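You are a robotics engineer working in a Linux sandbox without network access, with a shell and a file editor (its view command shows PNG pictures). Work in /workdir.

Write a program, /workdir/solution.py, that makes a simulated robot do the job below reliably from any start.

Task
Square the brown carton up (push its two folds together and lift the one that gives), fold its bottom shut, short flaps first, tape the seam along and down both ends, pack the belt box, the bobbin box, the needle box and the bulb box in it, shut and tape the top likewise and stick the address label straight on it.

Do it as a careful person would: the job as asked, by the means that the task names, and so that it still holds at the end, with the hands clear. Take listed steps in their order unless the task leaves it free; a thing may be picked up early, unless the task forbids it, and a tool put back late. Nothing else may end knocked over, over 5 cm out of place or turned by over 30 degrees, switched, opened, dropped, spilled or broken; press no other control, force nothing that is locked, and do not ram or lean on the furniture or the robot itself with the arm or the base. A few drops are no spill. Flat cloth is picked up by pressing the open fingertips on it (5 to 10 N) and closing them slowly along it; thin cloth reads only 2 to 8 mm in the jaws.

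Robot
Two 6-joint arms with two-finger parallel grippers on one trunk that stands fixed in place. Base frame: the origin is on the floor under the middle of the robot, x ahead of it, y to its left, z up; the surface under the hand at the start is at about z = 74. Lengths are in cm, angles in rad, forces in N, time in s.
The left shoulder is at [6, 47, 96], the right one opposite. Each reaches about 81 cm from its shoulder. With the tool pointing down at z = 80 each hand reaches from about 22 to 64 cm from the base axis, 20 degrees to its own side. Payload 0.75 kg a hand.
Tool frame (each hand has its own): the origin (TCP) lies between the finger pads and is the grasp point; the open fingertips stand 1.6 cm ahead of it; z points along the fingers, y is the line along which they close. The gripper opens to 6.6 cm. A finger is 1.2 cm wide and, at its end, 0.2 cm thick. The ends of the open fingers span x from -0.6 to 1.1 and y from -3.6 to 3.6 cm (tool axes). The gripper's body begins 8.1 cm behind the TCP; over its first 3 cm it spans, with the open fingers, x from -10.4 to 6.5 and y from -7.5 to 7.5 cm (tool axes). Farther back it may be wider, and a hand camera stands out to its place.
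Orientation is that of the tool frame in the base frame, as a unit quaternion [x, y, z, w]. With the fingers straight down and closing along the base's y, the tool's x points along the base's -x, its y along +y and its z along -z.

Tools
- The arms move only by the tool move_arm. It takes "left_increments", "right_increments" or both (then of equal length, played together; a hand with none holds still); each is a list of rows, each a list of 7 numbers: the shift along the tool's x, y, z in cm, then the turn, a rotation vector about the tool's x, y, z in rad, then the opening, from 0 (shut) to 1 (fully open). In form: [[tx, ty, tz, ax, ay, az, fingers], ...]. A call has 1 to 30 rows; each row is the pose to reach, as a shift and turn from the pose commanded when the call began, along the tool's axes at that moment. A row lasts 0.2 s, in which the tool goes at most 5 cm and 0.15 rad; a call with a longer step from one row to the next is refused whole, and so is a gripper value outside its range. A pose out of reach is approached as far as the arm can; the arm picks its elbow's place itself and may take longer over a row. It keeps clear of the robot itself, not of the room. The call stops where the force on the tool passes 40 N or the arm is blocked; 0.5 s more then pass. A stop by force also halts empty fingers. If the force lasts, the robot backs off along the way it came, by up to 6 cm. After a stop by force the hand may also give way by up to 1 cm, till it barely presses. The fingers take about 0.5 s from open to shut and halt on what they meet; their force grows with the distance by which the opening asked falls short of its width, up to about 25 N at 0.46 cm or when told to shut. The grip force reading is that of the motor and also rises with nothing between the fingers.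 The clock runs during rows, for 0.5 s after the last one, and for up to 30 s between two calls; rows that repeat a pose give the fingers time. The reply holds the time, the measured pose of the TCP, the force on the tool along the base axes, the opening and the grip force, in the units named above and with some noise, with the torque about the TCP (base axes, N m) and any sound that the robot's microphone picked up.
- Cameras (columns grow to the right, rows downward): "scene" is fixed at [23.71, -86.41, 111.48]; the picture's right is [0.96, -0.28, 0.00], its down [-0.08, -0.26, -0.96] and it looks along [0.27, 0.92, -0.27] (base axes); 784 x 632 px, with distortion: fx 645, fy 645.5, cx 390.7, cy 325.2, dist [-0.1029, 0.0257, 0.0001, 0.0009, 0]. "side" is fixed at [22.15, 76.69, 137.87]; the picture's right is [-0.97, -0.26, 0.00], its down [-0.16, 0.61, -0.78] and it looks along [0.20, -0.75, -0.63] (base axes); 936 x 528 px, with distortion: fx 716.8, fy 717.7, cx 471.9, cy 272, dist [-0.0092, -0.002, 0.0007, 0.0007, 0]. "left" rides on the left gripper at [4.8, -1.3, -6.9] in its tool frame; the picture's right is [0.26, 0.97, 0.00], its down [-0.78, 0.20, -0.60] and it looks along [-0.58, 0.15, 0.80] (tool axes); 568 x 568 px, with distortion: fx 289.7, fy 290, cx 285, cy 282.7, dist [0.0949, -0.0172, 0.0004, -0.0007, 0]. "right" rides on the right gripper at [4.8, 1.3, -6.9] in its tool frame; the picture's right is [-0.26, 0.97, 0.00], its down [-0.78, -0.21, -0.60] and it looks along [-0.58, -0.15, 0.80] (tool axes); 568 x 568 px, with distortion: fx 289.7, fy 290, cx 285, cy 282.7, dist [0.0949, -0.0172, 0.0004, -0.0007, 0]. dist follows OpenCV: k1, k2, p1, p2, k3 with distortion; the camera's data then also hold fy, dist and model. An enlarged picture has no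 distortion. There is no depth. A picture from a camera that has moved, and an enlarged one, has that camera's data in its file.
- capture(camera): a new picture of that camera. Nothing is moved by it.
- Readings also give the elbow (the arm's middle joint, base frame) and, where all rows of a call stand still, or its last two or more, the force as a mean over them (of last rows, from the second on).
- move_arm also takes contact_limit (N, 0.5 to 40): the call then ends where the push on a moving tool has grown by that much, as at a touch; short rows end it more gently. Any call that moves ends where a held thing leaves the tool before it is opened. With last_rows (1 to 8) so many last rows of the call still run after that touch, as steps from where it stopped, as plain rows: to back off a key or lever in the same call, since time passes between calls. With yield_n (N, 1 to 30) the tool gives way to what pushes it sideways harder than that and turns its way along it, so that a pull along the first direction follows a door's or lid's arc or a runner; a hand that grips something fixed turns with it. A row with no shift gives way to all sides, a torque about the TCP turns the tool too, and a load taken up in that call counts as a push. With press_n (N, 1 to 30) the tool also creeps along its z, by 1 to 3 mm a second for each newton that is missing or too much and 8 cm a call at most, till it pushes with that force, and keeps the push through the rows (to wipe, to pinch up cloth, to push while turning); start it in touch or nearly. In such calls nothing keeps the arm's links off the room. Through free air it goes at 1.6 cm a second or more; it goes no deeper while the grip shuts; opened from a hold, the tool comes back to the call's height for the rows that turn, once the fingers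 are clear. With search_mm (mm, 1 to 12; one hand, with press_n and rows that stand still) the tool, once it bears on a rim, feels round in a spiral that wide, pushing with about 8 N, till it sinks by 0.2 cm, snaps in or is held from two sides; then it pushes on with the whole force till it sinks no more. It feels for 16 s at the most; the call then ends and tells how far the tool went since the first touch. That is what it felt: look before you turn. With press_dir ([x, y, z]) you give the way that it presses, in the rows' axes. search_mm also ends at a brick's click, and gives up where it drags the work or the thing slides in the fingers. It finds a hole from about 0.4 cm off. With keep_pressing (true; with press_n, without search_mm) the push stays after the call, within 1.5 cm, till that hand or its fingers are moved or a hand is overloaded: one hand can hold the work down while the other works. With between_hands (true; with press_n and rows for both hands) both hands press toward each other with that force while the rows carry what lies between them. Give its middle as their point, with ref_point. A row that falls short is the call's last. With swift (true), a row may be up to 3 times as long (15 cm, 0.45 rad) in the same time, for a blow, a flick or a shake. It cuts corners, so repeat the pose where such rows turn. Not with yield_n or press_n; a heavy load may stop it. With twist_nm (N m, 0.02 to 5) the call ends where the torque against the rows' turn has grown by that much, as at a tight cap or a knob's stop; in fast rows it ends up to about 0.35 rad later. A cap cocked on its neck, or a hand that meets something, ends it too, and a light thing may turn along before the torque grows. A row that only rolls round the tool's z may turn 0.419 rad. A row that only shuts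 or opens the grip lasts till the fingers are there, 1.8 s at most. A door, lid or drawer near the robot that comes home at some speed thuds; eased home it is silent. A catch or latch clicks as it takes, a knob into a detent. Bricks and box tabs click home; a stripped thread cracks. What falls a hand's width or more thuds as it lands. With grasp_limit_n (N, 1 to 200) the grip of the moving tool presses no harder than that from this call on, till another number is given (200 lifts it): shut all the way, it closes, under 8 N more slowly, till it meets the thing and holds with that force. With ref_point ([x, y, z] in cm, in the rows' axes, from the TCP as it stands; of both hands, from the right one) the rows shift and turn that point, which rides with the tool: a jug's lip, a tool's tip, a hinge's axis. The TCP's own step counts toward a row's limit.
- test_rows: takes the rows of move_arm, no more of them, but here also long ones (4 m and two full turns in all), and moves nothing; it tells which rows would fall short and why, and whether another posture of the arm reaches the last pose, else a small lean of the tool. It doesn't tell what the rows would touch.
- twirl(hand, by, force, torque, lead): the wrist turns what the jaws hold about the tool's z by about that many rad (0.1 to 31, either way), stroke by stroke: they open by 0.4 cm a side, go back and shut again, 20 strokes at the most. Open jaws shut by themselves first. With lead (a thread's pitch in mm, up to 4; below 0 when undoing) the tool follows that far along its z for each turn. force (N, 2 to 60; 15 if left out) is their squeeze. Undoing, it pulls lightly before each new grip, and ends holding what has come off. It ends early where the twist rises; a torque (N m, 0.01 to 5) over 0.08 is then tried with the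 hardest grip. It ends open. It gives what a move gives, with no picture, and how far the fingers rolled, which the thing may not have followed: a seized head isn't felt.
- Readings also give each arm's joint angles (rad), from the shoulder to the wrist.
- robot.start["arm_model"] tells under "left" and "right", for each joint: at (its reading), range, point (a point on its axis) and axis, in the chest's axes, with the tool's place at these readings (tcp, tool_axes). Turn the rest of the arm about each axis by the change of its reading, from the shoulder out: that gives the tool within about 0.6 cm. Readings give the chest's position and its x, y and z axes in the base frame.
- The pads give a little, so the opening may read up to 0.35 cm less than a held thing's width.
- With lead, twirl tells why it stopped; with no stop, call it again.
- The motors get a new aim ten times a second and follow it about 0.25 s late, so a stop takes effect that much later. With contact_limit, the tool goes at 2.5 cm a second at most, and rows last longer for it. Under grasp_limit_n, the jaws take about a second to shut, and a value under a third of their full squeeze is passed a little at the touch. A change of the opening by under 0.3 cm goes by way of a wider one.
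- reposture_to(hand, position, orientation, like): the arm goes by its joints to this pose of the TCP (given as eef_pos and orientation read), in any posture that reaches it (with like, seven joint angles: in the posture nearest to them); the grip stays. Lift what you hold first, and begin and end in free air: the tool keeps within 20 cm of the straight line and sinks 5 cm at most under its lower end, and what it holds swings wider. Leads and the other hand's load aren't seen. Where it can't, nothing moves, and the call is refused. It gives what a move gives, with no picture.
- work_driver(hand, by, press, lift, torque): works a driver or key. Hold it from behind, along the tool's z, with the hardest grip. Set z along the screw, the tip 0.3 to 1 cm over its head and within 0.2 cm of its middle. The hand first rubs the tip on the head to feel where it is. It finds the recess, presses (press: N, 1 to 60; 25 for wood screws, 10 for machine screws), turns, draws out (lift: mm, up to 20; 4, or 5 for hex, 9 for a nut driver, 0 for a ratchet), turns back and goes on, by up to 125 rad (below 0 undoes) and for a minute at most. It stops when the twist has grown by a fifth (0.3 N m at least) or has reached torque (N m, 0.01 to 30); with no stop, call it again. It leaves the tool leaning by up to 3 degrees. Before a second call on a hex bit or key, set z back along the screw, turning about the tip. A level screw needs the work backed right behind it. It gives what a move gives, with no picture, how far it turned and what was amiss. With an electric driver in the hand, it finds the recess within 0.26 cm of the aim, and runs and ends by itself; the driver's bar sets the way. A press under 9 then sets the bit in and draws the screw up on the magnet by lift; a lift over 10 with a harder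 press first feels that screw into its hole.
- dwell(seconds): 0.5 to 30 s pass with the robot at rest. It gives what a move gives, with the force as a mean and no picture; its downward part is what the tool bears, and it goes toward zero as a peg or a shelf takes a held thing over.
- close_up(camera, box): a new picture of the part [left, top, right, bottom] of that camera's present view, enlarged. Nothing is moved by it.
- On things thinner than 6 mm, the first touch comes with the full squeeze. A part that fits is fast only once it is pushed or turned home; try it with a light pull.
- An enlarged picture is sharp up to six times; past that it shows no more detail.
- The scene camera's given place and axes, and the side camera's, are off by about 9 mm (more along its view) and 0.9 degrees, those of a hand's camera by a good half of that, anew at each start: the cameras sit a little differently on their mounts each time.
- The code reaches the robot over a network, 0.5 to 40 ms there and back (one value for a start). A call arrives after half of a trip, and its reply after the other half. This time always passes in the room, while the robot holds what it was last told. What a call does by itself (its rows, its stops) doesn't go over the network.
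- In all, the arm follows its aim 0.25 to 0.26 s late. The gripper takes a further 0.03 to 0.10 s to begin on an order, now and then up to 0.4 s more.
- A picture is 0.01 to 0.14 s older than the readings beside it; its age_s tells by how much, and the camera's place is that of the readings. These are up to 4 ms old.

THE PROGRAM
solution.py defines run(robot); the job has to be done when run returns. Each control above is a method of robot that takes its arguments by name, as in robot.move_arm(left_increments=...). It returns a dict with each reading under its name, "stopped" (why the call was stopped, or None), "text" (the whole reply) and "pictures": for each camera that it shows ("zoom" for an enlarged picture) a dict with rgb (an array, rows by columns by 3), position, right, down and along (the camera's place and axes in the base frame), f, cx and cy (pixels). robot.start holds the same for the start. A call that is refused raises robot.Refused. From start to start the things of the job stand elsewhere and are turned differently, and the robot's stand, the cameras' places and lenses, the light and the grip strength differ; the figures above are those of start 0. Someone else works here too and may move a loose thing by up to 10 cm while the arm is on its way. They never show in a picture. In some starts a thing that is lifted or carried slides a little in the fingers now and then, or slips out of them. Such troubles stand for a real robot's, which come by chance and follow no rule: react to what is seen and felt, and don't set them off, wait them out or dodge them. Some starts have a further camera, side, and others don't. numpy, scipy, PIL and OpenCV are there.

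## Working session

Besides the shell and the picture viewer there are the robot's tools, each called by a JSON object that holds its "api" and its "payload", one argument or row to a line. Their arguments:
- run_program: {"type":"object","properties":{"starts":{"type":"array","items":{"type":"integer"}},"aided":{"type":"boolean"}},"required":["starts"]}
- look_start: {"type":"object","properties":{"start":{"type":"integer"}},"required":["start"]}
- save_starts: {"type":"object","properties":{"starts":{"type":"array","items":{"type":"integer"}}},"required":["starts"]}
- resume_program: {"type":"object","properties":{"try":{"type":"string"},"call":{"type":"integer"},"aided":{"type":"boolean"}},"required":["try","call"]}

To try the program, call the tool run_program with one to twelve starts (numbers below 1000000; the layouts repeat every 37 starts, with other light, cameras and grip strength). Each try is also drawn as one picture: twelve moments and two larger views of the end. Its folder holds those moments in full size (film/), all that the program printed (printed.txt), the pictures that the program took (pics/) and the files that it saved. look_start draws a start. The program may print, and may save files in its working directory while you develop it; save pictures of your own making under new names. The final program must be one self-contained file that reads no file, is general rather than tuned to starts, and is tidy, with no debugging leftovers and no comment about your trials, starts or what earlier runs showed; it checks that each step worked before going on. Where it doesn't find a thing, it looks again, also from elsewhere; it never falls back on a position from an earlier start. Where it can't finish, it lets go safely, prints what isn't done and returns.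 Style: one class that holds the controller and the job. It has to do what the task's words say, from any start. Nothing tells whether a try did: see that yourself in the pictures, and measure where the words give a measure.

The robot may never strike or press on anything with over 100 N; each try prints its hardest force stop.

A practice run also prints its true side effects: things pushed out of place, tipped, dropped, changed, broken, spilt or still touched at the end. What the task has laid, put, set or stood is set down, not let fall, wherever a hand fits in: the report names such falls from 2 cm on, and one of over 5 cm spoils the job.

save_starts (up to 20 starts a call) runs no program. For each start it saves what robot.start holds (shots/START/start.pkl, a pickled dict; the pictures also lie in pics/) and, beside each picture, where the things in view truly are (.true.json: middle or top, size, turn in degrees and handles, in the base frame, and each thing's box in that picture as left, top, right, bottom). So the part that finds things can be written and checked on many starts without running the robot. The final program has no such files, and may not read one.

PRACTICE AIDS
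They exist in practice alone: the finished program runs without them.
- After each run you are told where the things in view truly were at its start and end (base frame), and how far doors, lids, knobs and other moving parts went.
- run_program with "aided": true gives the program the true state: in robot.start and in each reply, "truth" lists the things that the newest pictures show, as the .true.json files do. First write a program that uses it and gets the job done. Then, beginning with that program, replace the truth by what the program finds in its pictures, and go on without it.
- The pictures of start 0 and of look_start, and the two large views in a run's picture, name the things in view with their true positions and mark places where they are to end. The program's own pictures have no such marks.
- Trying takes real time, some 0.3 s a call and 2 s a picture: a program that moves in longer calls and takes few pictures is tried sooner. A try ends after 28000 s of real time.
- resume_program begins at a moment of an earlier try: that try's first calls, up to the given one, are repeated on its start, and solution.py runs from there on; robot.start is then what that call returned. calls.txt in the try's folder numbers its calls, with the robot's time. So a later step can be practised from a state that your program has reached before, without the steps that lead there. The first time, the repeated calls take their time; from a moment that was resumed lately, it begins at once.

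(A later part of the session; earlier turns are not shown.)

```bash
cd /workdir; cat lib/dj.py; cat dev_solution.py; cat > tmp/lw.py <<'E'
import re,sys,glob
for f in sorted(glob.glob('runs/09[5-9]_start*/log.txt')+glob.glob('runs/1*_start*/log.txt')):
    L=open(f).read().split('\n'); out=[]; rips=0; ap=None
    for l in L:
        if 'heard' in l: rips+=l.count('rip')
        m=re.match(r' G (\S+ ?\S*) +#(\d+) est \[(.*?)\] true \[(.*?)\] axis \[(.*?)\] b (\S+)/(\S+) .* g (\S+) cmd \[(.*?)\]',l)
        if m:
            est,true,ax,cmd=[[float(x) for x in m.group(i).split()] for i in (3,4,5,9)]
            n=m.group(1).strip()
            if n=='at 10': out.append(f'  top end {true} rips {rips}'); rips=0
            elif n=='approach': ap=true; rips=0
            elif n=='stroke' and float(m.group(6))>45:
                out.append(f'     {ap} -> {true} ax {ax} b {m.group(7)} lag {est[0]-cmd[0]:.1f} dx {true[0]-est[0]:.1f} g {m.group(8)} rips {rips}'); rips=0
            else: rips=0
        if 'bare ' in l and 'Could' not in l: out.append('   BARE'+l)
        if 'check the' in l and l.startswith('=='): out.append('   OK '+l)
    if out: print(f); print('\n'.join(out))
E
python tmp/lw.py
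```

```text
import pickle,os,glob,json,time,traceback,sys
from job import *
import see
np.set_printoptions(precision=1,suppress=True,linewidth=200)
INDEX='/workdir/runs/states.txt'
def draw(v,solids=None,colour=None):
    im=np.ascontiguousarray(v['rgb'][...,::-1]);im[v['hidden']]=im[v['hidden']]*.7
    if colour: im[cv2.Canny((colour_map(v,colour)>.5).astype(np.uint8)*255,50,100)>0]=(255,0,0)
    if solids: im[cv2.Canny(silhouette(v,corners(solids))*255,50,100)>0]=(0,255,0)
    return im
class Shell:
    def __init__(s,start): s.start=start
class DJ(Job):
    shoot=();loud=True;dry=False;edge=28
    level, feet, upper, gun_home, done, way_back, gun_out, bound_for = UPSIDE_DOWN, 0, (0, 0), None, 0, {}, False, None
    def __init__(s,robot):
        if 'arm_model' in robot.start and robot.start.get('t',0)<1e-6:
            super().__init__(robot);s.n=0
        else:
            key=np.r_[robot.start['t']/20,robot.start['left_eef_pos'],robot.start['right_eef_pos']]
            rows=[json.loads(l) for l in open(INDEX)]
            row=min(rows[::-1],key=lambda r:np.abs(np.array(r[1])-key).sum());print('resume',row[0],np.abs(np.array(row[1])-key).sum().round(2))
            s.__dict__.update(pickle.load(open(row[0],'rb')));s.robot=robot;s.last=robot.start;s.limits[5]=-3.034,3.034
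        s.shots=[];s.truth={t['name']:t for t in robot.start.get('truth',[])};s.heard=[]
    heard=[]
    def save(s,name):
        d=lambda:{k:v for k,v in s.__dict__.items() if k not in('robot','shots','last','truth','shoot','loud','until','guns','watch','patience','quiet','variant')}
        if s.dry: pickle.dump(d(),open(f'/workdir/tmp/dry/{s.tag}_last.pkl','wb'))
        else:
            if s.lastcall!='move_arm': s.call('dwell',seconds=.5)
            path=os.path.abspath(f's{s.n}.pkl');pickle.dump(d(),open(path,'wb'))
            key=np.r_[s.last['t']/20,s.last['left_eef_pos'],s.last['right_eef_pos']]
            open(INDEX,'a').write(json.dumps([path,key.tolist(),s.n])+'\n');print(f'== {s.done} {name} #{s.n}')
        if s.until and s.until in name: raise Done()
    def call(s,name,**kw):
        s.n+=1;s.lastcall=name;r=super().call(name,**kw)
        if r.get('pictures'):
            for t in r.get('truth',[]):s.truth[t['name']]=t
            s.moved(r.get('truth',[]))
        if name=='move_arm':
            extra=[l for l in r['text'].split('\n') if not l.startswith(('left_','right_','chest','t:','stops so far')) and 'joints allow' not in l]
            if extra: print('   !',s.n,str(extra)[:150])
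        return r
    def moved(s,truth):
        known=s.__dict__.setdefault('known',{})
        for t in truth:
            n=t['name']
            if n.startswith(('brown carton','folded')) or 'centre' not in t or (n=='red tape gun' and s.gun_out) or n==getattr(s,'held_name',0) and s.way_back or (n=='address label' and s.done>26): continue
            p=np.r_[t['centre'],t.get('tilt',0)/10];o=known.get(n)
            if o is None or np.abs(p-o[0]).max()>.55:
                if o is not None: print(f'   MOVED {n} #{o[1]}..{s.n} by',p[:3]-o[0][:3],'tilt',t.get('tilt'))
                known[n]=[p,s.n]
            else: o[1]=s.n
    def say(s,*w): print('  ',*[round(float(x),2) if isinstance(x,float) else x for x in w])
    def force(s,h): return np.array(s.last[h+'_contact_force'])
    def mark(s,tag,hands=HANDS):
        if len(s.load[RIGHT]) and getattr(s,'guns',0): s.gun_truth(tag)
        elif s.loud: print(tag,'#%d'%s.n,*[f"{h[0]}: tip {s.tip_at(h)} err {s.at(h)[:3,3]-s.goal(h)[:3,3]} F {s.force(h).round(0)} g {s.gap(h)}" for h in hands])
        if s.shoot=='all' or tag in s.shoot: s.snap(tag)
    def boxes(s,tag):
        if not getattr(s,'watch',0) or s.dry: return
        s.truth={};s.look(LEFT);c=s.truth.get('brown carton inside')
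        print(tag,s.n,'tip',s.tip_at(LEFT),c and c['top'][:2],*[f"{n[:3]}{t['centre']}t{t['tilt']}" for n in BOXES for t in [s.truth.get(n)] if t and t['centre'][1]<12])
    def gun_truth(s,tag):
        K=s.carton();s.truth={};s.call('capture',camera='scene')
        if 'red tape gun' not in s.truth: s.call('capture',camera='right')
        g=s.truth.get('red tape gun');T=s.at(RIGHT);est=apply(inv(K)@T@s.held,ROLLER)-Z*TOP
        if not g or s.done not in(10,24): print(tag,'#%d'%s.n,'g',s.gap(RIGHT));return
        def G(x): return T@s.held@pose(x[:3],rot(x[3:]))
        def r(x): return np.r_[apply(G(x),[0,1.5,0])-g['centre'],apply(G(x),[-9.5,0,0])-g['handles'][0],(np.degrees(np.arccos(G(x)[2,2]))-g['tilt'])*.2,(np.abs(G(x)[2,:3])@[15.35,6.25,2.9]*2-np.diff(g['foot_top_z']))*.5,(inv(T)@G(x))[[0,2],1]*4]
        Gt=G(least_squares(r,np.zeros(6)).x);c=s.truth.get('brown carton');Kt=K
        if c:
            Kt=frame(c['centre'][:2],heading(K)+(c['yaw']-heading(K)+90)%180-90,s.level);Kt=Kt@pose(Y*7.67*np.sign((inv(Kt)@K)[1,3]))
        A=inv(Kt)@Gt;B=inv(K)@T@s.held;b=lambda A:np.degrees(np.arctan2(-A[0,0],-A[2,0]))
        print(f' G {tag:8s} #{s.n} est',est,'true',apply(A,ROLLER)-Z*TOP,'axis',np.degrees(A[[0,2],2]).round(),'b %.0f/%.0f'%(b(B),b(A)),'K',(inv(K)@Kt)[:2,3],'%.0f'%heading(inv(K)@Kt),'g',s.gap(RIGHT),'cmd',apply(inv(K)@s.goal(RIGHT)@s.held,ROLLER)-Z*TOP)
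    def snap(s,tag,centre=None,size=24):
        if centre is None:
            centre=np.mean([T[:3,3] for n,(T,_) in s.solids.items() if n.startswith('carton')] or [np.r_[s.places['carton'][:2],82]],0)
        v=s.scene_view;uv=project(v,centre);r=size*v['focal'][0]/np.linalg.norm(v['pose'][:3,3]-centre)
        uv=np.clip(uv,[r,r*.85],[783-r,631-r*.85])
        s.truth={};im=s.call('close_up',camera='scene',box=[int(uv[0]-r),int(uv[1]-r*.85),int(uv[0]+r),int(uv[1]+r*.85)])['pictures']['zoom']['rgb']
        s.add(im[...,::-1],tag);s.show(tag)
    def sketch(s,v,solids,colour):
        if not s.dry: s.add(draw(v,solids,colour),'fit')
    def add(s,im,tag):
        im=np.ascontiguousarray(im);cv2.putText(im,f'{tag} #{s.n}',(8,34),0,im.shape[1]/600,(0,255,255),2);s.shots.append(im);cv2.imwrite(f'snap_{len(s.shots):02d}.jpg',im)
    def develop(s,camera,picture):
        v=super().develop(camera,picture)
        if camera=='scene' and v['rgb'].shape[:2]==(632,784): s.scene_view={k:v[k] for k in('pose','focal','centre')}
        VIEWS.append({k:v[k] for k in v});del VIEWS[:-8]
        return v
    def show(s,tag=''):
        o=[]
        for n,t in sorted(s.truth.items()):
            if 'now' in t:
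                if abs(t['now'])>1.5 and n not in('brown carton back wall','brown carton left wall'): o.append(''.join(w[0] for w in n.split()[2:])+':%.0f'%t['now'])
            elif n=='brown carton':o.append(f"{t.get('centre')}y{t.get('yaw')}t{t.get('tilt')}")
        if o:print('   T',tag,' '.join(o))
    def sheet(s,cols=4,w=400):
        ims=[cv2.resize(i,(w,int(i.shape[0]*w/i.shape[1])),interpolation=cv2.INTER_AREA) for i in s.shots]
        if not ims:return
        H=max(i.shape[0] for i in ims);cols=min(cols,len(ims));M=np.zeros((H*((len(ims)+cols-1)//cols),cols*w,3),np.uint8)
        for k,i in enumerate(ims):M[k//cols*H:k//cols*H+i.shape[0],k%cols*w:k%cols*w+w]=i
        cv2.imwrite('sheet.jpg',M);cv2.imwrite('/workdir/tmp/m.png',M)
    def trouble(s,what):
        print('   at',s.n,[f'{x.name}:{x.lineno}' for x in traceback.extract_tb(sys.exc_info()[2])][1:])
        if s.dry: raise Done()
        if hasattr(s,'scene_view'): s.snap('trouble');pickle.dump(VIEWS[-8:],open(f'trouble_{s.n}.pkl','wb'))
        s.troubles=getattr(s,'troubles',0)+1
        if s.troubles>s.patience: raise Done()
    patience=5;until=None
    def drive(s,until=None):
        t0=time.time();s.until=until;s.troubles=0;out=sys.stdout
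        if s.quiet: sys.stdout=open('log.txt','w',buffering=1)
        try: s.work()
        except Done: pass
        except Exception: traceback.print_exc(file=sys.stdout);print('CRASH')
        finally:
            s.sheet();print('real %.0fs'%(time.time()-t0));sys.stdout=out
            if s.quiet: print(*[l[:170] for l in open('log.txt') if l.startswith(('Could','   at ','Not done','The carton','real','CRASH','   label off','   no rips','   bare'))],sep='')
    quiet=False
class Done(Exception): pass
VIEWS=[];GUNS=[]

class Dry(DJ):
    """offline: perfect tracking, things are where they are expected"""
    dry=True;loud=False
        s.__dict__.update(pickle.load(open(path,'rb')));s.shots=[];s.truth={};s.worst={};s.limits[5]=-3.034,3.034;s.last={};s.robot=Shell(0);s.robot.Refused=KeyboardInterrupt;s.done=s.done or 1;s.call('dwell');s.tag=os.path.basename(path)[:2]
    def call(s,name,**kw):
        s.n+=1;s.last=dict(s.last,t=0,stopped=None,text='');s.heard=['rip']*5+['snap']
        for h in HANDS:
            q=np.zeros(7);q[JOINTS]=s.aim[h]-s.offset[h];s.last[h+'_joint angles']=q;T=s.fk(h,q[JOINTS]);s.last[h+'_eef_pos']=T[:3,3];s.last[h+'_orientation']=Rotation.from_matrix(T[:3,:3]).as_quat()
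            s.last[h+'_finger_gap']=s.opening[h]*6.6
        return s.last
    def look(s,camera,*a): return {'rgb':np.zeros((2,2,3)),'camera':camera,'pose':s.at(camera)@s.mount[camera] if camera in HANDS else s.scene_view['pose']}
    def find(s,name,h,shape,colour,guess,leeway,views,least=0):
        s.places[name]=np.array(guess,float);return s.places[name]
    def mark(s,tag,hands=HANDS):
        g={h[0]+':'+k:round(float(v[0]),1) for h in HANDS for k,v in s.gaps(h,s.aim[h],('carton','table')).items() if v[0]<.3}
        if g and 'grip' not in tag and tag!='bent': print('   tight',tag,g)
    def sheet(s): pass
    def sight_gun(s): pass
    def sight_turn(s,*a): return 0
    def sight_label(s): T=s.at(RIGHT)@s.held;s.look_from(LEFT,T[:3,3],26,facing=T[:3,2])
    def check_tape(s): s.park(LEFT)
    def lift(s,*a,**k): pass
    def has_gun(s): return s.gun_out
    def gap(s,h): return 6.6
    def fold(s,K,kind,*a):
        super().fold(K,kind,*a)
        if kind==LONG and not s.feet: s.places['carton'][2]-=float(os.environ.get('TURN',8))
        return True
    def touch_table(s,*a): super().touch_table(*a);return 0
    def add(s,*a): pass
    def tips_apart(s): return 38.0 if s.tip_at(RIGHT)[2]<78 else 35.0
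    def say(s,*w):
        if s.loud: print('  ',*[round(x,1) if isinstance(x,float) else x for x in w])
    def why(s,h,way,ignore=('arm',),**o):
        Q=s.ik(h,np.array(way));lee=s.leeway(h,Q)
        if lee.min()<=0:
            i=int(lee.argmin());return f'reach[{i}] q={np.round(Q[i],2).tolist()}'
        j=np.abs(np.diff(Q,axis=0)).max() if len(Q)>1 else 0
        g={k:(float(v.min()),int(v.argmin())) for k,v in s.gaps(h,Q,ignore,**o).items()}
        return f'lee {8*lee.min():.1f} q5min {Q[:,4].min():.2f} jump {j:.1f} '+' '.join(f'{k}[{i}]:{v:.1f}' for k,(v,i) in sorted(g.items(),key=lambda e:e[1][0])[:2])
import sys; sys.path.insert(0,'/workdir/lib')
from dj import *
def run(robot):
    c=DJ(robot);c.guns=1;c.watch=1;c.loud=True;c.shoot='all';c.patience=3;c.quiet=True
    c.drive()
runs/095_start4/log.txt
   OK == 13 check the bottom's tape #464
runs/095_start5/log.txt
   OK == 13 check the bottom's tape #541
runs/096_start14/log.txt
  top end [9.9, 0.8, 1.6] rips 1
     [13.6, 1.2, -0.7] -> [12.4, 1.9, -6.7] ax [7.0, 0.0] b 51 lag 1.7 dx 1.4 g 2.29 rips 0
     [15.2, 2.5, -1.6] -> [12.4, 2.8, -6.3] ax [7.0, 0.0] b 52 lag 1.6 dx 1.4 g 2.29 rips 0
     [15.0, 0.9, -1.9] -> [12.4, 1.0, -6.8] ax [7.0, 0.0] b 52 lag 1.7 dx 1.5 g 2.29 rips 1
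   OK == 13 check the bottom's tape #382
  top end [9.7, 0.4, 1.5] rips 1
     [13.9, 0.5, -0.7] -> [12.6, 1.5, -6.4] ax [9.0, -1.0] b 51 lag 1.6 dx 1.7 g 2.29 rips 1
   BARE   bare left 0.0 [1.3]
  top end [10.3, 0.4, 1.4] rips 1
     [13.9, 1.4, -0.5] -> [12.7, 2.3, -6.4] ax [10.0, 1.0] b 52 lag 1.6 dx 1.8 g 2.26 rips 1
   BARE   bare left 0.0 [1.3]
  top end [10.5, 1.0, 1.5] rips 1
     [13.8, 1.7, -0.6] -> [12.8, 2.9, -6.4] ax [11.0, 2.0] b 51 lag 1.3 dx 2.2 g 2.33 rips 0
     [16.0, 3.7, -2.1] -> [12.7, 3.7, -6.4] ax [10.0, 2.0] b 52 lag 1.1 dx 2.2 g 2.33 rips 0
     [15.9, 2.0, -2.0] -> [12.7, 2.0, -6.5] ax [10.0, 2.0] b 51 lag 1.3 dx 2.1 g 2.33 rips 0
     [15.7, 4.6, -1.9] -> [12.7, 4.8, -6.4] ax [11.0, 2.0] b 52 lag 1.0 dx 2.2 g 2.33 rips 0
     [15.9, 1.3, -1.8] -> [12.8, 1.6, -6.7] ax [12.0, 2.0] b 52 lag 1.3 dx 2.3 g 2.33 rips 0
   BARE   bare left 0.0 [1.3]
  top end [12.4, 1.6, -0.2] rips 1
     [13.9, 0.5, -1.2] -> [12.5, 0.9, -6.7] ax [2.0, 0.0] b 52 lag 2.0 dx 1.2 g 2.33 rips 3
   OK == 27 check the top's tape #1134
runs/096_start15/log.txt
  top end [12.0, 1.9, -0.1] rips 1
     [13.5, 1.1, -0.6] -> [12.5, 2.3, -7.0] ax [11.0, -1.0] b 51 lag 1.6 dx 1.6 g 2.3 rips 0
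     [15.4, 2.9, -2.3] -> [12.6, 3.2, -6.4] ax [11.0, -2.0] b 51 lag 1.6 dx 1.6 g 2.3 rips 0
     [15.1, 1.2, -2.3] -> [12.6, 1.7, -7.3] ax [12.0, -2.0] b 51 lag 1.6 dx 1.7 g 2.3 rips 1
   OK == 13 check the bottom's tape #372
  top end [11.9, 1.1, -0.2] rips 1
     [13.5, 0.4, -0.4] -> [12.3, 0.9, -6.8] ax [6.0, 0.0] b 52 lag 1.8 dx 1.3 g 2.3 rips 3
   OK == 27 check the top's tape #687
runs/096_start16/log.txt
  top end [14.1, 2.3, -0.9] rips 1
     [14.4, 1.3, -0.9] -> [12.5, 1.3, -6.5] ax [3.0, 0.0] b 52 lag 1.2 dx 2.0 g 2.29 rips 1
   OK == 13 check the bottom's tape #332
  top end [10.8, 0.9, 1.3] rips 2
     [14.2, 0.8, -1.1] -> [12.3, 0.5, -6.6] ax [3.0, -1.0] b 51 lag 1.8 dx 1.7 g 2.26 rips 1
   OK == 27 check the top's tape #628
runs/096_start9/log.txt
  top end [9.1, 1.3, 1.5] rips 1
     [13.8, 0.9, -0.2] -> [12.3, 0.6, -6.0] ax [-0.0, -1.0] b 53 lag 1.7 dx 1.2 g 2.3 rips 2
   OK == 13 check the bottom's tape #350
runs/099_start20/log.txt
  top end [10.6, 1.4, 1.5] rips 3
     [14.8, 0.8, -1.4] -> [12.5, 1.7, -6.8] ax [6.0, -3.0] b 51 lag 1.1 dx 2.2 g 2.27 rips 0
     [15.7, 0.8, -2.0] -> [12.5, 1.0, -6.7] ax [8.0, -3.0] b 51 lag 1.3 dx 2.1 g 2.24 rips 0
     [16.0, 0.2, -2.0] -> [12.5, 0.2, -6.5] ax [9.0, -4.0] b 51 lag 1.2 dx 2.2 g 2.24 rips 0
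     [15.8, 3.1, -1.9] -> [12.6, 3.1, -6.4] ax [9.0, -4.0] b 50 lag 1.1 dx 2.2 g 2.24 rips 0
     [15.8, 1.6, -2.0] -> [12.6, 1.9, -7.0] ax [11.0, -4.0] b 51 lag 1.1 dx 2.3 g 2.24 rips 0
   BARE   bare left 0.0 [-1.3  1.3]
  top end [13.2, 0.9, -0.2] rips 3
     [15.1, -0.1, -1.0] -> [12.6, 0.8, -7.0] ax [8.0, -3.0] b 51 lag 0.8 dx 2.6 g 2.3 rips 0
     [16.4, -0.5, -2.1] -> [12.5, -0.3, -7.0] ax [8.0, -3.0] b 51 lag 0.9 dx 2.5 g 2.27 rips 0
     [16.3, -1.3, -2.2] -> [12.6, -0.8, -6.9] ax [9.0, -3.0] b 51 lag 0.9 dx 2.6 g 2.27 rips 1
runs/099_start21/log.txt
  top end [12.6, 1.4, -0.2] rips 3
     [14.0, 0.7, -0.3] -> [12.3, 0.7, -5.7] ax [3.0, 1.0] b 53 lag 2.0 dx 1.1 g 2.24 rips 1
     [14.8, -0.5, -1.3] -> [12.4, -0.4, -6.3] ax [3.0, 1.0] b 53 lag 1.8 dx 1.4 g 2.27 rips 2
   OK == 13 check the bottom's tape #338
  top end [12.3, 1.3, 0.2] rips 3
     [14.7, 0.9, -1.2] -> [12.5, 1.6, -6.5] ax [5.0, 3.0] b 52 lag 1.3 dx 2.0 g 2.09 rips 0
     [15.7, 0.1, -1.8] -> [12.5, 0.4, -6.2] ax [6.0, 2.0] b 51 lag 1.4 dx 2.0 g 2.09 rips 1
   OK == 27 check the top's tape #633
runs/099_start22/log.txt
  top end [9.6, 1.0, 1.5] rips 3
     [14.5, 0.6, -1.4] -> [12.4, 1.5, -6.5] ax [6.0, -3.0] b 50 lag 1.3 dx 1.8 g 2.29 rips 1
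     [15.3, 0.7, -2.1] -> [12.3, 0.6, -7.0] ax [7.0, -3.0] b 51 lag 1.5 dx 1.6 g 2.29 rips 1
   OK == 13 check the bottom's tape #337
  top end [12.5, 2.1, 0.2] rips 3
     [13.8, 1.0, -1.3] -> [12.6, 1.9, -7.2] ax [9.0, -2.0] b 49 lag 1.4 dx 2.0 g 2.32 rips 1
     [15.7, 0.7, -2.4] -> [12.7, 1.0, -6.9] ax [10.0, -2.0] b 49 lag 1.6 dx 2.0 g 2.32 rips 0
   OK == 27 check the top's tape #650
runs/099_start23/log.txt
  top end [-5.8, 5.4, 1.6] rips 0
     [11.0, 5.5, 1.6] -> [-1.2, 9.5, 1.5] ax [24.0, 18.0] b 77 lag -0.3 dx -10.3 g 2.69 rips 0
     [5.8, 9.3, 1.7] -> [8.5, 15.3, -1.4] ax [41.0, 24.0] b 55 lag 0.2 dx -1.0 g 1.85 rips 0
     [11.7, 14.3, 2.2] -> [8.3, 14.7, -1.2] ax [41.0, 24.0] b 54 lag -0.1 dx -0.8 g 1.85 rips 0
     [12.0, 17.2, 2.2] -> [8.8, 17.2, -1.7] ax [40.0, 24.0] b 53 lag 0.2 dx -0.8 g 1.85 rips 0
     [11.8, 15.3, 2.3] -> [8.1, 15.8, -1.8] ax [40.0, 23.0] b 55 lag -0.1 dx -1.1 g 1.85 rips 0
   BARE   bare left 0.0 [-1.3  1.3]
  top end [10.7, 0.5, 1.5] rips 3
     [15.7, -0.1, -1.9] -> [12.8, 0.1, -6.9] ax [8.0, -3.0] b 52 lag 1.1 dx 2.4 g 2.32 rips 0
     [16.0, -0.6, -2.1] -> [12.9, -0.9, -6.4] ax [8.0, -4.0] b 52 lag 1.4 dx 2.3 g 2.3 rips 0
     [16.2, -1.5, -2.4] -> [12.9, -1.7, -6.2] ax [8.0, -4.0] b 52 lag 1.5 dx 2.3 g 2.3 rips 1
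   BARE   bare left 0.0 [1.3]
  top end [9.9, 1.3, 1.5] rips 3
     [15.6, 1.0, -1.8] -> [12.9, 1.9, -6.4] ax [10.0, -2.0] b 52 lag 0.9 dx 2.7 g 2.3 rips 1
     [16.4, 1.3, -2.2] -> [13.0, 1.1, -6.5] ax [9.0, -1.0] b 52 lag 1.2 dx 2.6 g 2.27 rips 0
   BARE   bare left 0.0 [1.3]
  top end [10.6, 1.0, 1.5] rips 3
     [15.7, 0.1, -1.9] -> [12.8, -0.9, -6.4] ax [4.0, -3.0] b 53 lag 1.2 dx 2.3 g 2.32 rips 0
     [16.0, -1.5, -1.7] -> [12.9, -1.1, -6.1] ax [7.0, -5.0] b 52 lag 1.2 dx 2.5 g 2.32 rips 0
     [15.9, -2.4, -1.7] -> [12.9, -2.2, -6.4] ax [5.0, -5.0] b 53 lag 1.3 dx 2.5 g 2.32 rips 0
     [15.9, 0.1, -2.6] -> [12.8, 0.3, -7.1] ax [5.0, -5.0] b 53 lag 1.2 dx 2.2 g 2.3 rips 0
     [16.0, -1.1, -1.8] -> [12.9, -1.1, -6.4] ax [5.0, -5.0] b 53 lag 1.3 dx 2.3 g 2.3 rips 0
   BARE   bare left 0.0 [1.3]
runs/099_start24/log.txt
  top end [12.3, 1.2, -0.0] rips 4
     [13.7, 0.6, -0.8] -> [12.5, 0.6, -6.4] ax [1.0, 0.0] b 51 lag 1.9 dx 1.3 g 2.29 rips 2
     [15.1, -0.5, -2.0] -> [12.4, -0.4, -6.4] ax [1.0, 0.0] b 51 lag 1.9 dx 1.2 g 2.29 rips 1
   OK == 13 check the bottom's tape #352
  top end [12.2, 0.7, -0.1] rips 4
     [13.7, 0.0, -0.4] -> [12.4, 0.4, -6.4] ax [5.0, 0.0] b 53 lag 2.0 dx 1.2 g 2.29 rips 3
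     [15.2, -0.9, -1.8] -> [12.5, -0.8, -5.9] ax [6.0, 0.0] b 52 lag 1.9 dx 1.4 g 2.31 rips 2
   OK == 27 check the top's tape #644
runs/099_start25/log.txt
  top end [11.9, 1.1, 0.7] rips 4
     [14.3, 0.6, -0.0] -> [12.5, 0.9, -6.0] ax [3.0, 0.0] b 53 lag 1.6 dx 1.6 g 2.29 rips 1
     [15.3, 0.0, -1.5] -> [12.5, -0.0, -6.4] ax [4.0, 0.0] b 52 lag 1.4 dx 1.8 g 2.29 rips 0
   OK == 13 check the bottom's tape #368
  top end [11.6, 0.8, 0.7] rips 4
     [14.2, 0.3, -0.1] -> [12.4, 0.8, -6.1] ax [2.0, 1.0] b 54 lag 1.7 dx 1.5 g 2.29 rips 3
     [15.3, -0.9, -1.6] -> [12.4, -0.6, -5.9] ax [2.0, 0.0] b 53 lag 1.7 dx 1.6 g 2.3 rips 3
   OK == 27 check the top's tape #675
```

```bash
cd /workdir; for f in runs/096_start1[456]/log.txt runs/096_start9/log.txt runs/099_start2[0-5]/log.txt; do echo $f; grep -E "^   gun \[|^ G (stroke|approach)|heard: rip" $f | awk '/^   gun/{n++; print; k=0; next} {k++; if (k<=3 || $0 ~ /b 5[0-9]\//) print}' | grep -v "approach.*b 5" | grep -vE "b (0|-0|6|5|7)/" | sed -E 's/ K \[.*\] -?[0-9]+ g/ g/; s/ +/ /g' | cut -c1-130 | awk '/b 5[0-9]\//{c++; if(c>1) next} /^ gun/{c=0} {print}' | grep -v heard; done | head -150
```

```text
runs/096_start14/log.txt
 gun [ 0.2 0. -0.6 0. -2.6 -0.9] [[117, 132], [15, 16]]
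 G approach #296 est [-14.9 -0.1 -5. ] true [-15.1 -0.1 -5.4] axis [0. 1.] b -20/-19 g 2.17 cmd [-15. 0. -5.]
 G stroke #299 est [-11.2 0.1 1.6] true [-12.8 -0.3 0.2] axis [-0. 0.] b -21/-16 g 2.29 cmd [-9.8 -0.4 1. ]
 gun [ 0.3 0. -0.2 -0.4 -3.3 -2. ] [[108, 137], [0, 7]]
 G stroke #337 est [11. 0.2 -5.1] true [12.4 1.9 -6.7] axis [7. 0.] b 58/51 g 2.29 cmd [ 9.3 0.3 -4.9]
 gun [ 0.3 0. -0.6 0.5 -2.8 -1.1] [[114, 133], [16, 18]]
 G approach #703 est [-14.9 0.1 -5. ] true [-14.7 0.1 -5.2] axis [0. 1.] b -20/-20 g 2.17 cmd [-15. -0. -5.]
 G stroke #706 est [-11.2 0.1 0.9] true [-12.6 0. -0.4] axis [1. 1.] b -22/-17 g 2.29 cmd [-9.8 -0.3 1. ]
 gun [ 0.4 0. -0.2 -0.2 -3.1 -1.9] [[101, 131], [0, 5]]
 G stroke #744 est [10.9 0.1 -4.9] true [12.6 1.5 -6.4] axis [ 9. -1.] b 58/51 g 2.29 cmd [ 9.3 0.3 -5. ]
 gun [ 0.3 0. -0.6 0.3 -3.7 -1.1] [[143, 164], [16, 17]]
 G approach #810 est [-14.9 -0. -5. ] true [-14.6 0.1 -5.3] axis [1. 1.] b -20/-20 g 2.17 cmd [-15. 0. -5.]
 G stroke #813 est [-11.4 0.1 0.8] true [-12.6 -0.3 -0.4] axis [1. 0.] b -22/-16 g 2.29 cmd [-9.8 -0.3 1. ]
 gun [ 0.5 0. -0.2 -0.3 -3.6 -1.9] [[102, 131], [0, 0]]
 G stroke #851 est [10.9 0.1 -5.1] true [12.7 2.3 -6.4] axis [10. 1.] b 58/52 g 2.26 cmd [ 9.3 0.3 -5. ]
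 gun [ 0.1 0. -0.7 0.7 -1.8 -0.9] [[111, 127], [15, 16]]
 G approach #920 est [-14.8 -0. -5.1] true [-14.3 -0.1 -5.9] axis [ 1. -0.] b -20/-20 g 2.17 cmd [-15. 0. -5.]
 G stroke #923 est [-11.4 0.3 0.8] true [-12.5 -0.4 -0.9] axis [ 1. -1.] b -22/-17 g 2.29 cmd [-9.8 -0.3 0.9]
 gun [ 0.7 0. -0.1 -0.1 -4.1 -1.6] [[122, 157], [4, 11]]
 G stroke #959 est [10.6 0.3 -4.8] true [12.8 2.9 -6.4] axis [11. 2.] b 58/51 g 2.33 cmd [ 9.3 0.3 -5. ]
 gun [ 0. 0. -0.7 0. -2. -0.9] [[107, 122], [14, 16]]
 G approach #1064 est [-15. 0. -5.] true [-14.8 -0.3 -5.4] axis [-0. 1.] b -20/-19 g 2.17 cmd [-15. -0. -5.]
 G stroke #1067 est [-11.3 0.3 0.9] true [-12.5 -0.2 -0.4] axis [-0. 1.] b -22/-16 g 2.33 cmd [-9.8 -0.3 0.9]
 gun [ 0.2 0. -0.3 -0.2 -2.3 -1.4] [[107, 139], [0, 7]]
 G stroke #1104 est [11.3 0.3 -5. ] true [12.5 0.9 -6.7] axis [2. 0.] b 58/52 g 2.33 cmd [ 9.3 0.4 -5. ]
runs/096_start15/log.txt
 gun [ 0.4 0. -0.5 0.3 -3.8 -0.7] [[132, 150], [16, 18]]
 G approach #285 est [-15. -0.1 -5.5] true [-15.2 0.4 -5.9] axis [1. 1.] b -20/-19 g 2.18 cmd [-15. -0. -5.]
 G stroke #288 est [-11.1 -0.1 1. ] true [-12.8 0.1 -0.3] axis [1. 0.] b -21/-16 g 2.29 cmd [-9.8 -0.3 1. ]
 gun [ 0.5 0. -0.1 -0.4 -2.7 -2. ] [[105, 132], [0, 5]]
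 G stroke #323 est [10.9 0.2 -5.1] true [12.5 2.3 -7. ] axis [11. -1.] b 58/51 g 2.3 cmd [ 9.3 0.2 -4.9]
 gun [ 0.1 0. -0.7 0.5 -1. -0.4] [[109, 123], [14, 15]]
 G approach #617 est [-15. 0.1 -5. ] true [-14.8 0.2 -5.4] axis [1. 1.] b -20/-20 g 2.18 cmd [-15. -0. -5.]
 G stroke #620 est [-11.4 0. 1.1] true [-12.7 -0.2 -0.3] axis [0. 0.] b -21/-16 g 2.3 cmd [-9.8 -0.5 0.9]
 gun [ 0.2 0. -0.2 0.1 -1.8 -1.1] [[104, 140], [0, 0]]
 G stroke #657 est [11. 0.4 -5.1] true [12.3 0.9 -6.8] axis [6. 0.] b 59/52 g 2.3 cmd [ 9.2 0.6 -5. ]
runs/096_start16/log.txt
 gun [ 0.6 -0. -0.5 0.8 -0.2 -1.1] [[109, 126], [15, 17]]
 G approach #263 est [-15. 0. -5.1] true [-15. -0.1 -5.1] axis [-0. 0.] b -20/-20 g 2.15 cmd [-15. 0. -5.]
 G stroke #266 est [-11.2 -0.1 1. ] true [-12.8 -0.3 0. ] axis [-0. 0.] b -22/-17 g 2.29 cmd [-9.8 -0.3 1. ]
 gun [ 0.8 -0. -0.1 0.4 -1.4 -2.1] [[112, 141], [4, 9]]
 G stroke #302 est [10.5 0.2 -4.9] true [12.5 1.3 -6.5] axis [3. 0.] b 58/52 g 2.29 cmd [ 9.3 0.2 -4.9]
 gun [ 0.4 -0. -0.6 0.1 2.3 -1.8] [[131, 156], [14, 16]]
 G approach #554 est [-15. -0. -4.9] true [-15.2 -0.2 -5. ] axis [1. 0.] b -20/-19 g 2.15 cmd [-15. -0. -5.]
 G stroke #557 est [-11.1 -0.1 1. ] true [-12.9 -0.3 -0.1] axis [1. 0.] b -22/-16 g 2.29 cmd [-9.5 -0.3 1. ]
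 gun [ 0.6 -0. -0.2 0.2 1.5 -2.2] [[102, 135], [0, 0]]
 G stroke #594 est [10.6 0. -4.8] true [12.3 0.5 -6.6] axis [ 3. -1.] b 58/51 g 2.26 cmd [ 8.8 0.3 -5. ]
runs/096_start9/log.txt
 gun [ 0.3 0. -0.6 0.7 -6. -0.8] [[224, 257], [15, 17]]
 G approach #277 est [-15.1 0. -4.7] true [-15.2 0.1 -4.9] axis [-1. -0.] b -20/-19 g 2.16 cmd [-15. 0. -5.]
 G stroke #280 est [-11.4 -0. 1.5] true [-12.6 -0. 0.5] axis [-0. -0.] b -21/-16 g 2.3 cmd [-9.9 -0.4 1. ]
 gun [ 0.3 0. -0.3 0. -5.2 -0.3] [[100, 130], [0, 7]]
 G stroke #318 est [11.1 0.1 -4.7] true [12.3 0.6 -6. ] axis [-0. -1.] b 58/53 g 2.3 cmd [ 9.4 0.3 -4.9]
runs/099_start20/log.txt
 gun [ 0.5 -0. -0.4 0.3 0.5 -0.8] [[117, 138], [14, 17]]
 G approach #265 est [-15. -0.2 -5. ] true [-15.2 -0.3 -5. ] axis [ 1. -1.] b -20/-20 g 2.16 cmd [-15. -0. -5.]
 G stroke #268 est [-10.4 -0.3 2. ] true [-12. 0.1 1.1] axis [-1. 0.] b -22/-18 g 2.24 cmd [-9.8 -0.4 1. ]
 gun [ 0.6 -0. 0. 0.9 0.7 -3. ] [[109, 145], [2, 7]]
 G stroke #294 est [10.3 -0.2 -4.9] true [12.5 1.7 -6.8] axis [ 6. -3.] b 59/51 g 2.27 cmd [ 9.2 -0. -4.9]
 gun [ 0.4 -0. -0.4 0.2 -0.5 -0.6] [[111, 127], [15, 18]]
 G approach #395 est [-15. -0.2 -4.9] true [-14.9 -0.2 -4.9] axis [ 2. -0.] b -20/-20 g 2.18 cmd [-15. 0. -5.]
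 G stroke #398 est [-10.6 -0.2 1.9] true [-12.2 -0. 0.9] axis [1. 0.] b -22/-17 g 2.3 cmd [-9.8 -0.3 1. ]
 gun [ 0.5 -0. 0. 0.8 -0.9 -2.7] [[108, 142], [2, 7]]
 G stroke #425 est [10. -0.2 -5.1] true [12.6 0.8 -7. ] axis [ 8. -3.] b 58/51 g 2.3 cmd [ 9.2 -0.1 -4.9]
runs/099_start21/log.txt
 gun [ 0. -0. -0.5 -0.6 0.7 -0.2] [[108, 125], [12, 16]]
 G approach #267 est [-15. -0.1 -5.3] true [-15.3 0.2 -5.6] axis [0. 0.] b -20/-19 g 2.18 cmd [-15. -0. -5.]
 G stroke #270 est [-11. -0. 1.1] true [-12.8 0.1 -0.1] axis [-0. 0.] b -22/-15 g 2.31 cmd [-9.8 -0.4 1. ]
 gun [ 0. 0. -0. 0.8 0.6 -0.9] [[166, 196], [8, 11]]
 G stroke #297 est [11.2 -0.3 -4.7] true [12.3 0.7 -5.7] axis [3. 1.] b 58/53 g 2.24 cmd [ 9.2 -0.1 -5. ]
 gun [ 0.7 -0. -0.7 1.4 6. -0.1] [[217, 259], [10, 17]]
 G approach #567 est [-15. 0. -5.] true [-14.7 -1.1 -4.9] axis [-1. -3.] b -20/-21 g 2.13 cmd [-15. 0. -5.]
 G stroke #570 est [-11.5 -0.1 0.9] true [-12.7 -1.4 0. ] axis [-0. -3.] b -21/-17 g 2.2 cmd [-9.8 -0.5 1. ]
 gun [ 0.8 -0. -0.4 0.3 6.9 -3.2] [[114, 139], [3, 7]]
 G stroke #597 est [10.5 -0. -5. ] true [12.5 1.6 -6.5] axis [5. 3.] b 59/52 g 2.09 cmd [ 9.2 0.4 -5. ]
runs/099_start22/log.txt
 gun [ 0.5 -0. -0.3 0.1 -2.6 -1.8] [[121, 145], [17, 19]]
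 G approach #269 est [-15.3 -0.1 -5. ] true [-15.2 0.2 -5. ] axis [0. 1.] b -20/-20 g 2.17 cmd [-15. 0. -5.]
 G stroke #272 est [-10.8 -0.2 1.6] true [-12.6 0.3 0.6] axis [-1. 1.] b -21/-16 g 2.32 cmd [-9.8 -0.4 1. ]
 gun [ 0.6 -0. 0. 0.4 -1.5 -2.9] [[102, 131], [0, 0]]
 G stroke #298 est [10.6 -0.3 -4.5] true [12.4 1.5 -6.5] axis [ 6. -3.] b 58/50 g 2.29 cmd [ 9.3 -0.1 -4.9]
 gun [ 0.5 -0. -0.3 -0.2 -3.9 -1.7] [[108, 132], [15, 18]]
 G approach #582 est [-14.9 -0.1 -5. ] true [-15. 0.3 -5.2] axis [1. 1.] b -21/-20 g 2.17 cmd [-15. -0. -5.]
 G stroke #585 est [-10.9 -0.1 0.5] true [-12.7 0.2 -0.6] axis [0. 1.] b -22/-17 g 2.32 cmd [-9.8 -0.5 0.9]
 gun [ 0.6 -0. 0. 1. -2.1 -3.1] [[114, 138], [2, 9]]
 G stroke #612 est [10.6 -0.1 -5. ] true [12.6 1.9 -7.2] axis [ 9. -2.] b 58/49 g 2.32 cmd [ 9.2 0.3 -5. ]
runs/099_start23/log.txt
 gun [ 0.9 0. -0.1 0.5 -4. -0.8] [[123, 140], [17, 21]]
 G approach #271 est [-14.7 0.3 -5.1] true [-14.9 0.8 -5.1] axis [0. 1.] b -20/-20 g 2.18 cmd [-15. 0. -5.]
 G stroke #274 est [-10.6 0.1 1.7] true [-12.3 1. 0.8] axis [-0. 2.] b -22/-17 g 2.3 cmd [-9.8 -0.4 1. ]
 G approach #279 est [-14.9 0.9 -5. ] true [-16.3 1.4 -5.7] axis [1. 0.] b -20/-16 g 2.24 cmd [-15. 0.9 -5. ]
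 gun [-0.4 0. -0.6 -2.6 1.4 -0.8] [[81, 112], [0, 0]]
 G stroke #318 est [ 9.1 0.1 -4.5] true [-1.2 9.5 1.5] axis [24. 18.] b 59/77 g 2.69 cmd [ 9.4 -0. -5. ]
 gun [ 0.7 0. -0.1 0.7 -3.4 -0.7] [[144, 170], [17, 19]]
 G approach #421 est [-14.8 0.1 -4.9] true [-14.4 -0.5 -4.9] axis [-2. 1.] b -20/-20 g 2.18 cmd [-15. -0. -5.]
 G stroke #424 est [-11. 0.2 0.8] true [-12.3 -0.6 -0.2] axis [-2. 0.] b -22/-17 g 2.32 cmd [-9.8 -0.3 1.1]
 gun [ 0.7 -0. 0.2 0. -2.6 -2. ] [[110, 134], [0, 0]]
 G stroke #451 est [10.4 -0.4 -5. ] true [12.8 0.1 -6.9] axis [ 8. -3.] b 58/52 g 2.32 cmd [ 9.3 -0.3 -4.9]
 gun [ 0.4 0. -0.2 0. -0.8 -0.5] [[109, 124], [16, 20]]
 G approach #531 est [-15. -0.2 -5. ] true [-14.9 -0.3 -5.1] axis [-0. 0.] b -20/-20 g 2.18 cmd [-15. 0. -5.]
 G stroke #534 est [-10.7 -0. 0.8] true [-12.4 -0.4 -0.3] axis [-0. 0.] b -23/-16 g 2.35 cmd [-9.7 -0.3 1. ]
 gun [ 0.6 0. 0.2 0.1 -1.8 -1.6] [[117, 142], [0, 0]]
 G stroke #559 est [10.2 -0.5 -4.6] true [12.9 1.9 -6.4] axis [10. -2.] b 58/52 g 2.3 cmd [ 9.3 -0.3 -4.9]
 gun [ 0.5 0. -0.1 0.5 -3.3 -0.9] [[134, 155], [18, 19]]
 G approach #632 est [-14.9 0. -5.1] true [-14.6 -0.3 -5. ] axis [-1. 1.] b -20/-20 g 2.18 cmd [-15. -0. -5.]
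 G stroke #635 est [-10.7 0.1 1.2] true [-12.3 -0.4 0.1] axis [-2. 0.] b -22/-15 g 2.38 cmd [-9.8 -0.2 1.1]
 gun [ 0.8 -0. 0.6 -0.4 -2.7 -1.6] [[89, 110], [0, 0]]
 G stroke #661 est [10.5 -0.6 -4.9] true [12.8 -0.9 -6.4] axis [ 4. -3.] b 58/53 g 2.32 cmd [ 9.3 -0.3 -4.9]
runs/099_start24/log.txt
 gun [ 0.8 -0. -0.8 -0. 0.3 -1.4] [[114, 134], [16, 17]]
 G approach #286 est [-14.8 -0.1 -5. ] true [-15. -0.1 -4.9] axis [0. 1.] b -20/-20 g 2.16 cmd [-15. 0. -5.]
 G stroke #289 est [-10.6 -0. 1.7] true [-11.9 -0.7 0.9] axis [ 0. -1.] b -22/-18 g 2.25 cmd [-9.9 -0.4 1. ]
 gun [ 0.9 -0. -0.5 1.1 -1. -1.5] [[260, 323], [0, 0]]
 G stroke #314 est [11.2 -0.2 -4.8] true [12.5 0.6 -6.4] axis [1. 0.] b 58/51 g 2.29 cmd [ 9.3 -0. -4.9]
 gun [ 0.3 -0. -0.5 1.6 6.7 -0.5] [[225, 259], [11, 15]]
 G approach #576 est [-15.2 -0. -5. ] true [-15.2 -0.2 -4.9] axis [ 0. -1.] b -20/-20 g 2.16 cmd [-15. -0. -5.]
 G stroke #579 est [-11.1 0. 1.2] true [-12.7 -0.2 0.3] axis [ 0. -1.] b -22/-17 g 2.31 cmd [-9.8 -0.1 1. ]
 gun [ 0.4 0. -0.1 -0.1 6. -1.3] [[102, 136], [0, 0]]
 G stroke #605 est [11.2 -0.2 -5.2] true [12.4 0.4 -6.4] axis [5. 0.] b 58/53 g 2.29 cmd [ 9.2 -0.2 -5.1]
runs/099_start25/log.txt
 gun [ 0.6 0. -0.3 0.5 -2.6 -0.5] [[144, 164], [17, 19]]
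 G approach #297 est [-14.9 0.1 -5. ] true [-15. 0.3 -5. ] axis [0. 1.] b -20/-20 g 2.18 cmd [-15. 0. -5.]
 G stroke #300 est [-10.9 0.1 1.7] true [-12. -0.1 1. ] axis [-0. -1.] b -22/-18 g 2.25 cmd [-9.8 -0.4 1. ]
 gun [ 0.6 0. 0.1 -0.2 -2.8 -1.1] [[110, 136], [0, 0]]
 G stroke #327 est [10.9 -0.3 -5. ] true [12.5 0.9 -6. ] axis [3. 0.] b 58/53 g 2.29 cmd [ 9.3 -0.1 -4.9]
 gun [ 0.6 0. -0.3 0.5 -2.5 -0.6] [[118, 136], [16, 19]]
 G approach #608 est [-15. -0.1 -5.1] true [-15.1 0.3 -5. ] axis [-1. 1.] b -20/-20 g 2.18 cmd [-15. 0. -5.]
 G stroke #611 est [-10.7 -0.4 1.8] true [-11.3 -0.6 1.3] axis [-1. -1.] b -22/-20 g 2.25 cmd [-9.8 -0.5 1. ]
 gun [ 0.5 0. 0.1 0.1 -2.4 -0.5] [[106, 141], [0, 0]]
 G stroke #637 est [10.9 -0. -5. ] true [12.4 0.8 -6.1] axis [2. 1.] b 59/54 g 2.29 cmd [ 9.2 0.3 -5. ]
```

```bash
cd /workdir; ls runs/099_start23/pics | grep -E "^(28|29|30)" | head -30; grep -n "" runs/099_start23/calls.txt | sed -n 290,300p | cut -c1-150; sed -n 1,140p lib/see.py
```

```text
283_scene.json
283_scene.png
284_left.json
284_left.png
288_scene.json
288_scene.png
289_zoom.json
289_zoom.png
292_left.json
292_left.png
297_scene.json
297_scene.png
298_zoom.json
298_zoom.png
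300_scene.json
300_scene.png
301_zoom.json
301_zoom.png
305_scene.json
305_scene.png
306_zoom.json
306_zoom.png
308_scene.json
308_scene.png
309_zoom.json
309_zoom.png
290:290 454.4 s move_arm
291:291 454.4 s capture
292:292 454.4 s close_up
293:293 458.4 s move_arm
294:294 458.4 s capture
295:295 459.6 s move_arm
296:296 460.3 s move_arm
297:297 461.1 s move_arm
298:298 461.8 s move_arm
299:299 461.8 s capture
300:300 461.8 s close_up
from core import *
from scipy.ndimage import binary_fill_holes, map_coordinates

SHORT, LONG = 0, 1
OWN = {LEFT: 1, RIGHT: -1}
HALF = np.array([11.17, 7.67])
HINGE = (4.7, 5.1)
FLAP, BOARD, SLOT = 7.5, 0.35, 0.75
FLAT = 2.0
LABEL, LABEL_HEIGHT = np.array([11.4, 7.6]), 81.5
GUN_HEIGHT = 76.9
TRAY_FLOOR = 74.4
# colour, size and place on the tray
BOXES = {"belt box": ("green", (11, 5, 3), (10, 0)), "bobbin box": ("blue", (9.5, 4.5, 2.8), (1.5, -0.5)),
         "needle box": ("red", (7, 4, 2.4), (-8.5, 4.25)), "bulb box": ("yellow", (6.8, 3.4, 3.4), (-8.5, -4.25))}
# the hue's middle and half width in degrees, and the saturations at which a colour begins, prevails and is full
COLOURS = {"brown": (31, 15, 0.12, 0.2, 0.38), "red": (0, 16, 0.32, 0.42, 0.52), "green": (145, 35, 0.15, 0.25, 0.35),
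           "blue": (218, 22, 0.26, 0.36, 0.46), "yellow": (48, 10, 0.45, 0.55, 0.65), "orange": (30, 14, 0.43, 0.53, 0.63)}
CUBE = np.array([(x, y, z) for x in (-1, 1) for y in (-1, 1) for z in (-1, 1)], float)
CUBE_EDGES = np.array([(i, j) for i in range(8) for j in range(i) if np.abs(CUBE[i] - CUBE[j]).sum() == 2])


def frame(xy, azimuth, z=0.0):
    return pose([xy[0], xy[1], z], rot(Z * rad(azimuth)))


def heading(T):
    return np.degrees(np.arctan2(T[1, 0], T[0, 0]))


def lean(azimuth, pitch, roll=0):
    """Tool axes that point toward an azimuth, pitch degrees below level; the housing is on top at roll 0."""
    return rot(Z * rad(azimuth)) @ rot(Y * rad(pitch + 90)) @ rot(Z * rad(roll))


def placed(T, solids):
    return {name: (T @ place, half) for name, (place, half) in solids.items()}


def corners(solids):
    return np.array([apply(T, CUBE * half) for T, half in solids.values()])


def disc(name, centre, radius, height):
    size = [2 * radius * np.cos(np.pi / 16), 2 * radius * np.sin(np.pi / 16), height]
    return {f"{name} {k}": block(centre, size, rot(Z * np.pi * k / 8)) for k in range(8)}


def carton_parts(upper=(0, 0), lower=0, skew=90):
    """Walls and flaps as blocks, about the sleeve's middle: x runs along the long walls and z toward the upper flaps.
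    upper holds the angles of the short and the long ones, or of all four; the lower ones are straight at 0 and shut at 90."""
    d, h = 7.5 * np.cos(rad(skew)), 7.5 * np.sin(rad(skew))
    ring = np.array([[11 + d, -h, 0], [11 - d, h, 0], [-11 - d, h, 0], [-11 + d, -h, 0]])
    parts = {}
    for i, (a, b) in enumerate(zip(ring, np.roll(ring, -1, 0))):
        kind, width = i % 2, np.linalg.norm(b - a)
        out = np.cross(b - a, Z) / width
        middle = (a + b + out * BOARD) / 2
        parts[f"carton wall {i}"] = block(middle, [width, BOARD, 2 * HINGE[kind]], axes(Z, out))
        for part, up, f in (("flap", Z, rad(upper[i % len(upper)])), ("foot", -Z, rad(lower))):
            along = up * np.cos(f) - out * np.sin(f)
            parts[f"carton {part} {i}"] = block(middle + up * HINGE[kind] + along * FLAP / 2, [width - SLOT, BOARD, FLAP],
                                                axes(along, out * np.cos(f) + up * np.sin(f)))
    return parts


def lying(skew):
    """The sleeve's frame where the carton lies on a long wall, from that wall's middle with x toward the top flaps."""
    return pose([0, -7.5 * np.cos(rad(skew)), TABLE + BOARD + 7.5 * np.sin(rad(skew))], np.c_[Y, Z, X])


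def lying_carton(skew=FLAT, tilt=0):
    """tilt lifts the whole carton about its left fold."""
    return placed(turn_about(lying(skew), np.array([0, 11, TABLE]), -X * rad(tilt)), carton_parts(skew=skew))


def standing_carton(skew=90, upper=(0, 0), lower=0):
    """About the sleeve's middle; below a skew of 90 the sharp corners are at +x, +y and opposite."""
    return carton_parts(upper, lower, 180 - skew)


def box_shape(name):
    size = BOXES[name][1]
    return {name: block([0, 0, TRAY_FLOOR + size[2] / 2 + 0.05], np.array(size) - 0.2)}


GUN_RED = {"gun handle": block([-9, 0, 0.15], [12.75, 1.8, 3]), **disc("gun core", [3.4, 2.65, 2.62], 3.71, 0.1)}
GUN_SOLIDS = {"gun handle": block([-9, 0, -0.5], [13, 2.4, 4.4]), **disc("gun roll", [3.4, 2.65, 0], 5.5, 5.8),
              "gun head": block([11.5, -1.4, 0], [7.5, 6.5, 5.8])}
GUN_BODY = {"gun handle": block([-9, 0, 0.05], [12.8, 1.95, 2.9]), **disc("gun roll", [3.4, 2.65, 0.15], 5.25, 4.85),
            "gun roller": block([13.9, -3.4, 0.1], [2.2, 2.2, 4.8]), "gun tape": block([10.45, 0.65, 0.1], [10.5, 0.05, 4.8], rot(Z * rad(-62.2)))}
FEEDER = {"feeder": block([2.4, 0, 77.7], [11, 11, 7.4])}
LABEL_SHAPE = {"label": block([0, 0, LABEL_HEIGHT], [*LABEL, 0.02])}


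def project(view, points, T=None):
    T = view["pose"] if T is None else T
    p = (np.asarray(points, float) - T[:3, 3]) @ T[:3, :3]
    return p[..., :2] / np.maximum(p[..., 2:], 0.5) * view["focal"] + view["centre"]


def silhouette(view, bodies, T=None):
    """The mask that convex bodies, given by their corners, cover in a view."""
    mask = np.zeros(view["rgb"].shape[:2], np.uint8)
    for body in bodies:
        outline = np.round(np.clip(project(view, body, T), -3e4, 3e4) * 16).astype(np.int32)
        cv2.fillConvexPoly(mask, cv2.convexHull(outline), 1, shift=4)
    return mask


def sample(image, uv, outside=0.0, order=1):
    return map_coordinates(image, [uv[..., 1], uv[..., 0]], order=order, cval=outside, output=np.float32)


def colour_map(view, colour):
    """How much each pixel looks like a colour, from 0 to 1."""
    if colour not in view:
        rgb = cv2.GaussianBlur(view["rgb"].astype(np.float32) / view["grey"], (0, 0), 0.8)
        hue, saturation, value = cv2.split(cv2.cvtColor(rgb, cv2.COLOR_RGB2HSV))
        if colour == "white":
            likeness = np.clip((rgb.min(2) - 0.7) / 0.6, 0, 1)
        elif colour == "red or orange":
            likeness = np.minimum(colour_map(view, "red") + colour_map(view, "orange"), 1)
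        else:
            middle, width, *levels = COLOURS[colour]
            likeness = (np.clip((width - np.abs((hue - middle + 180) % 360 - 180)) / 6 + 0.5, 0, 1)
                        * np.interp(saturation * value / (value + 0.04), levels, (0, 0.5, 1)).astype(np.float32))
        if colour != "brown":
            solid = binary_fill_holes(cv2.morphologyEx(likeness, cv2.MORPH_CLOSE, np.ones((3, 3))) > 0.7)
            likeness = np.maximum(likeness, cv2.erode(solid.astype(np.uint8), np.ones((3, 3))))
        view[colour] = (likeness * ~view["hidden"]).astype(np.float32)
    return view[colour]


def outline_matches(view, bodies, colour, reach, T=None):
    """Points on the outline of blocks, as edge and share along it, with the nearest border of the colour and its normal."""
    ends = project(view, bodies, T)[:, CUBE_EDGES].reshape(-1, 2, 2)
    lengths = np.linalg.norm(ends[:, 1] - ends[:, 0], axis=1)
    counts = np.minimum((lengths + 3) // 7, 30).astype(int)
    edge = np.repeat(np.arange(len(ends)), counts)
```

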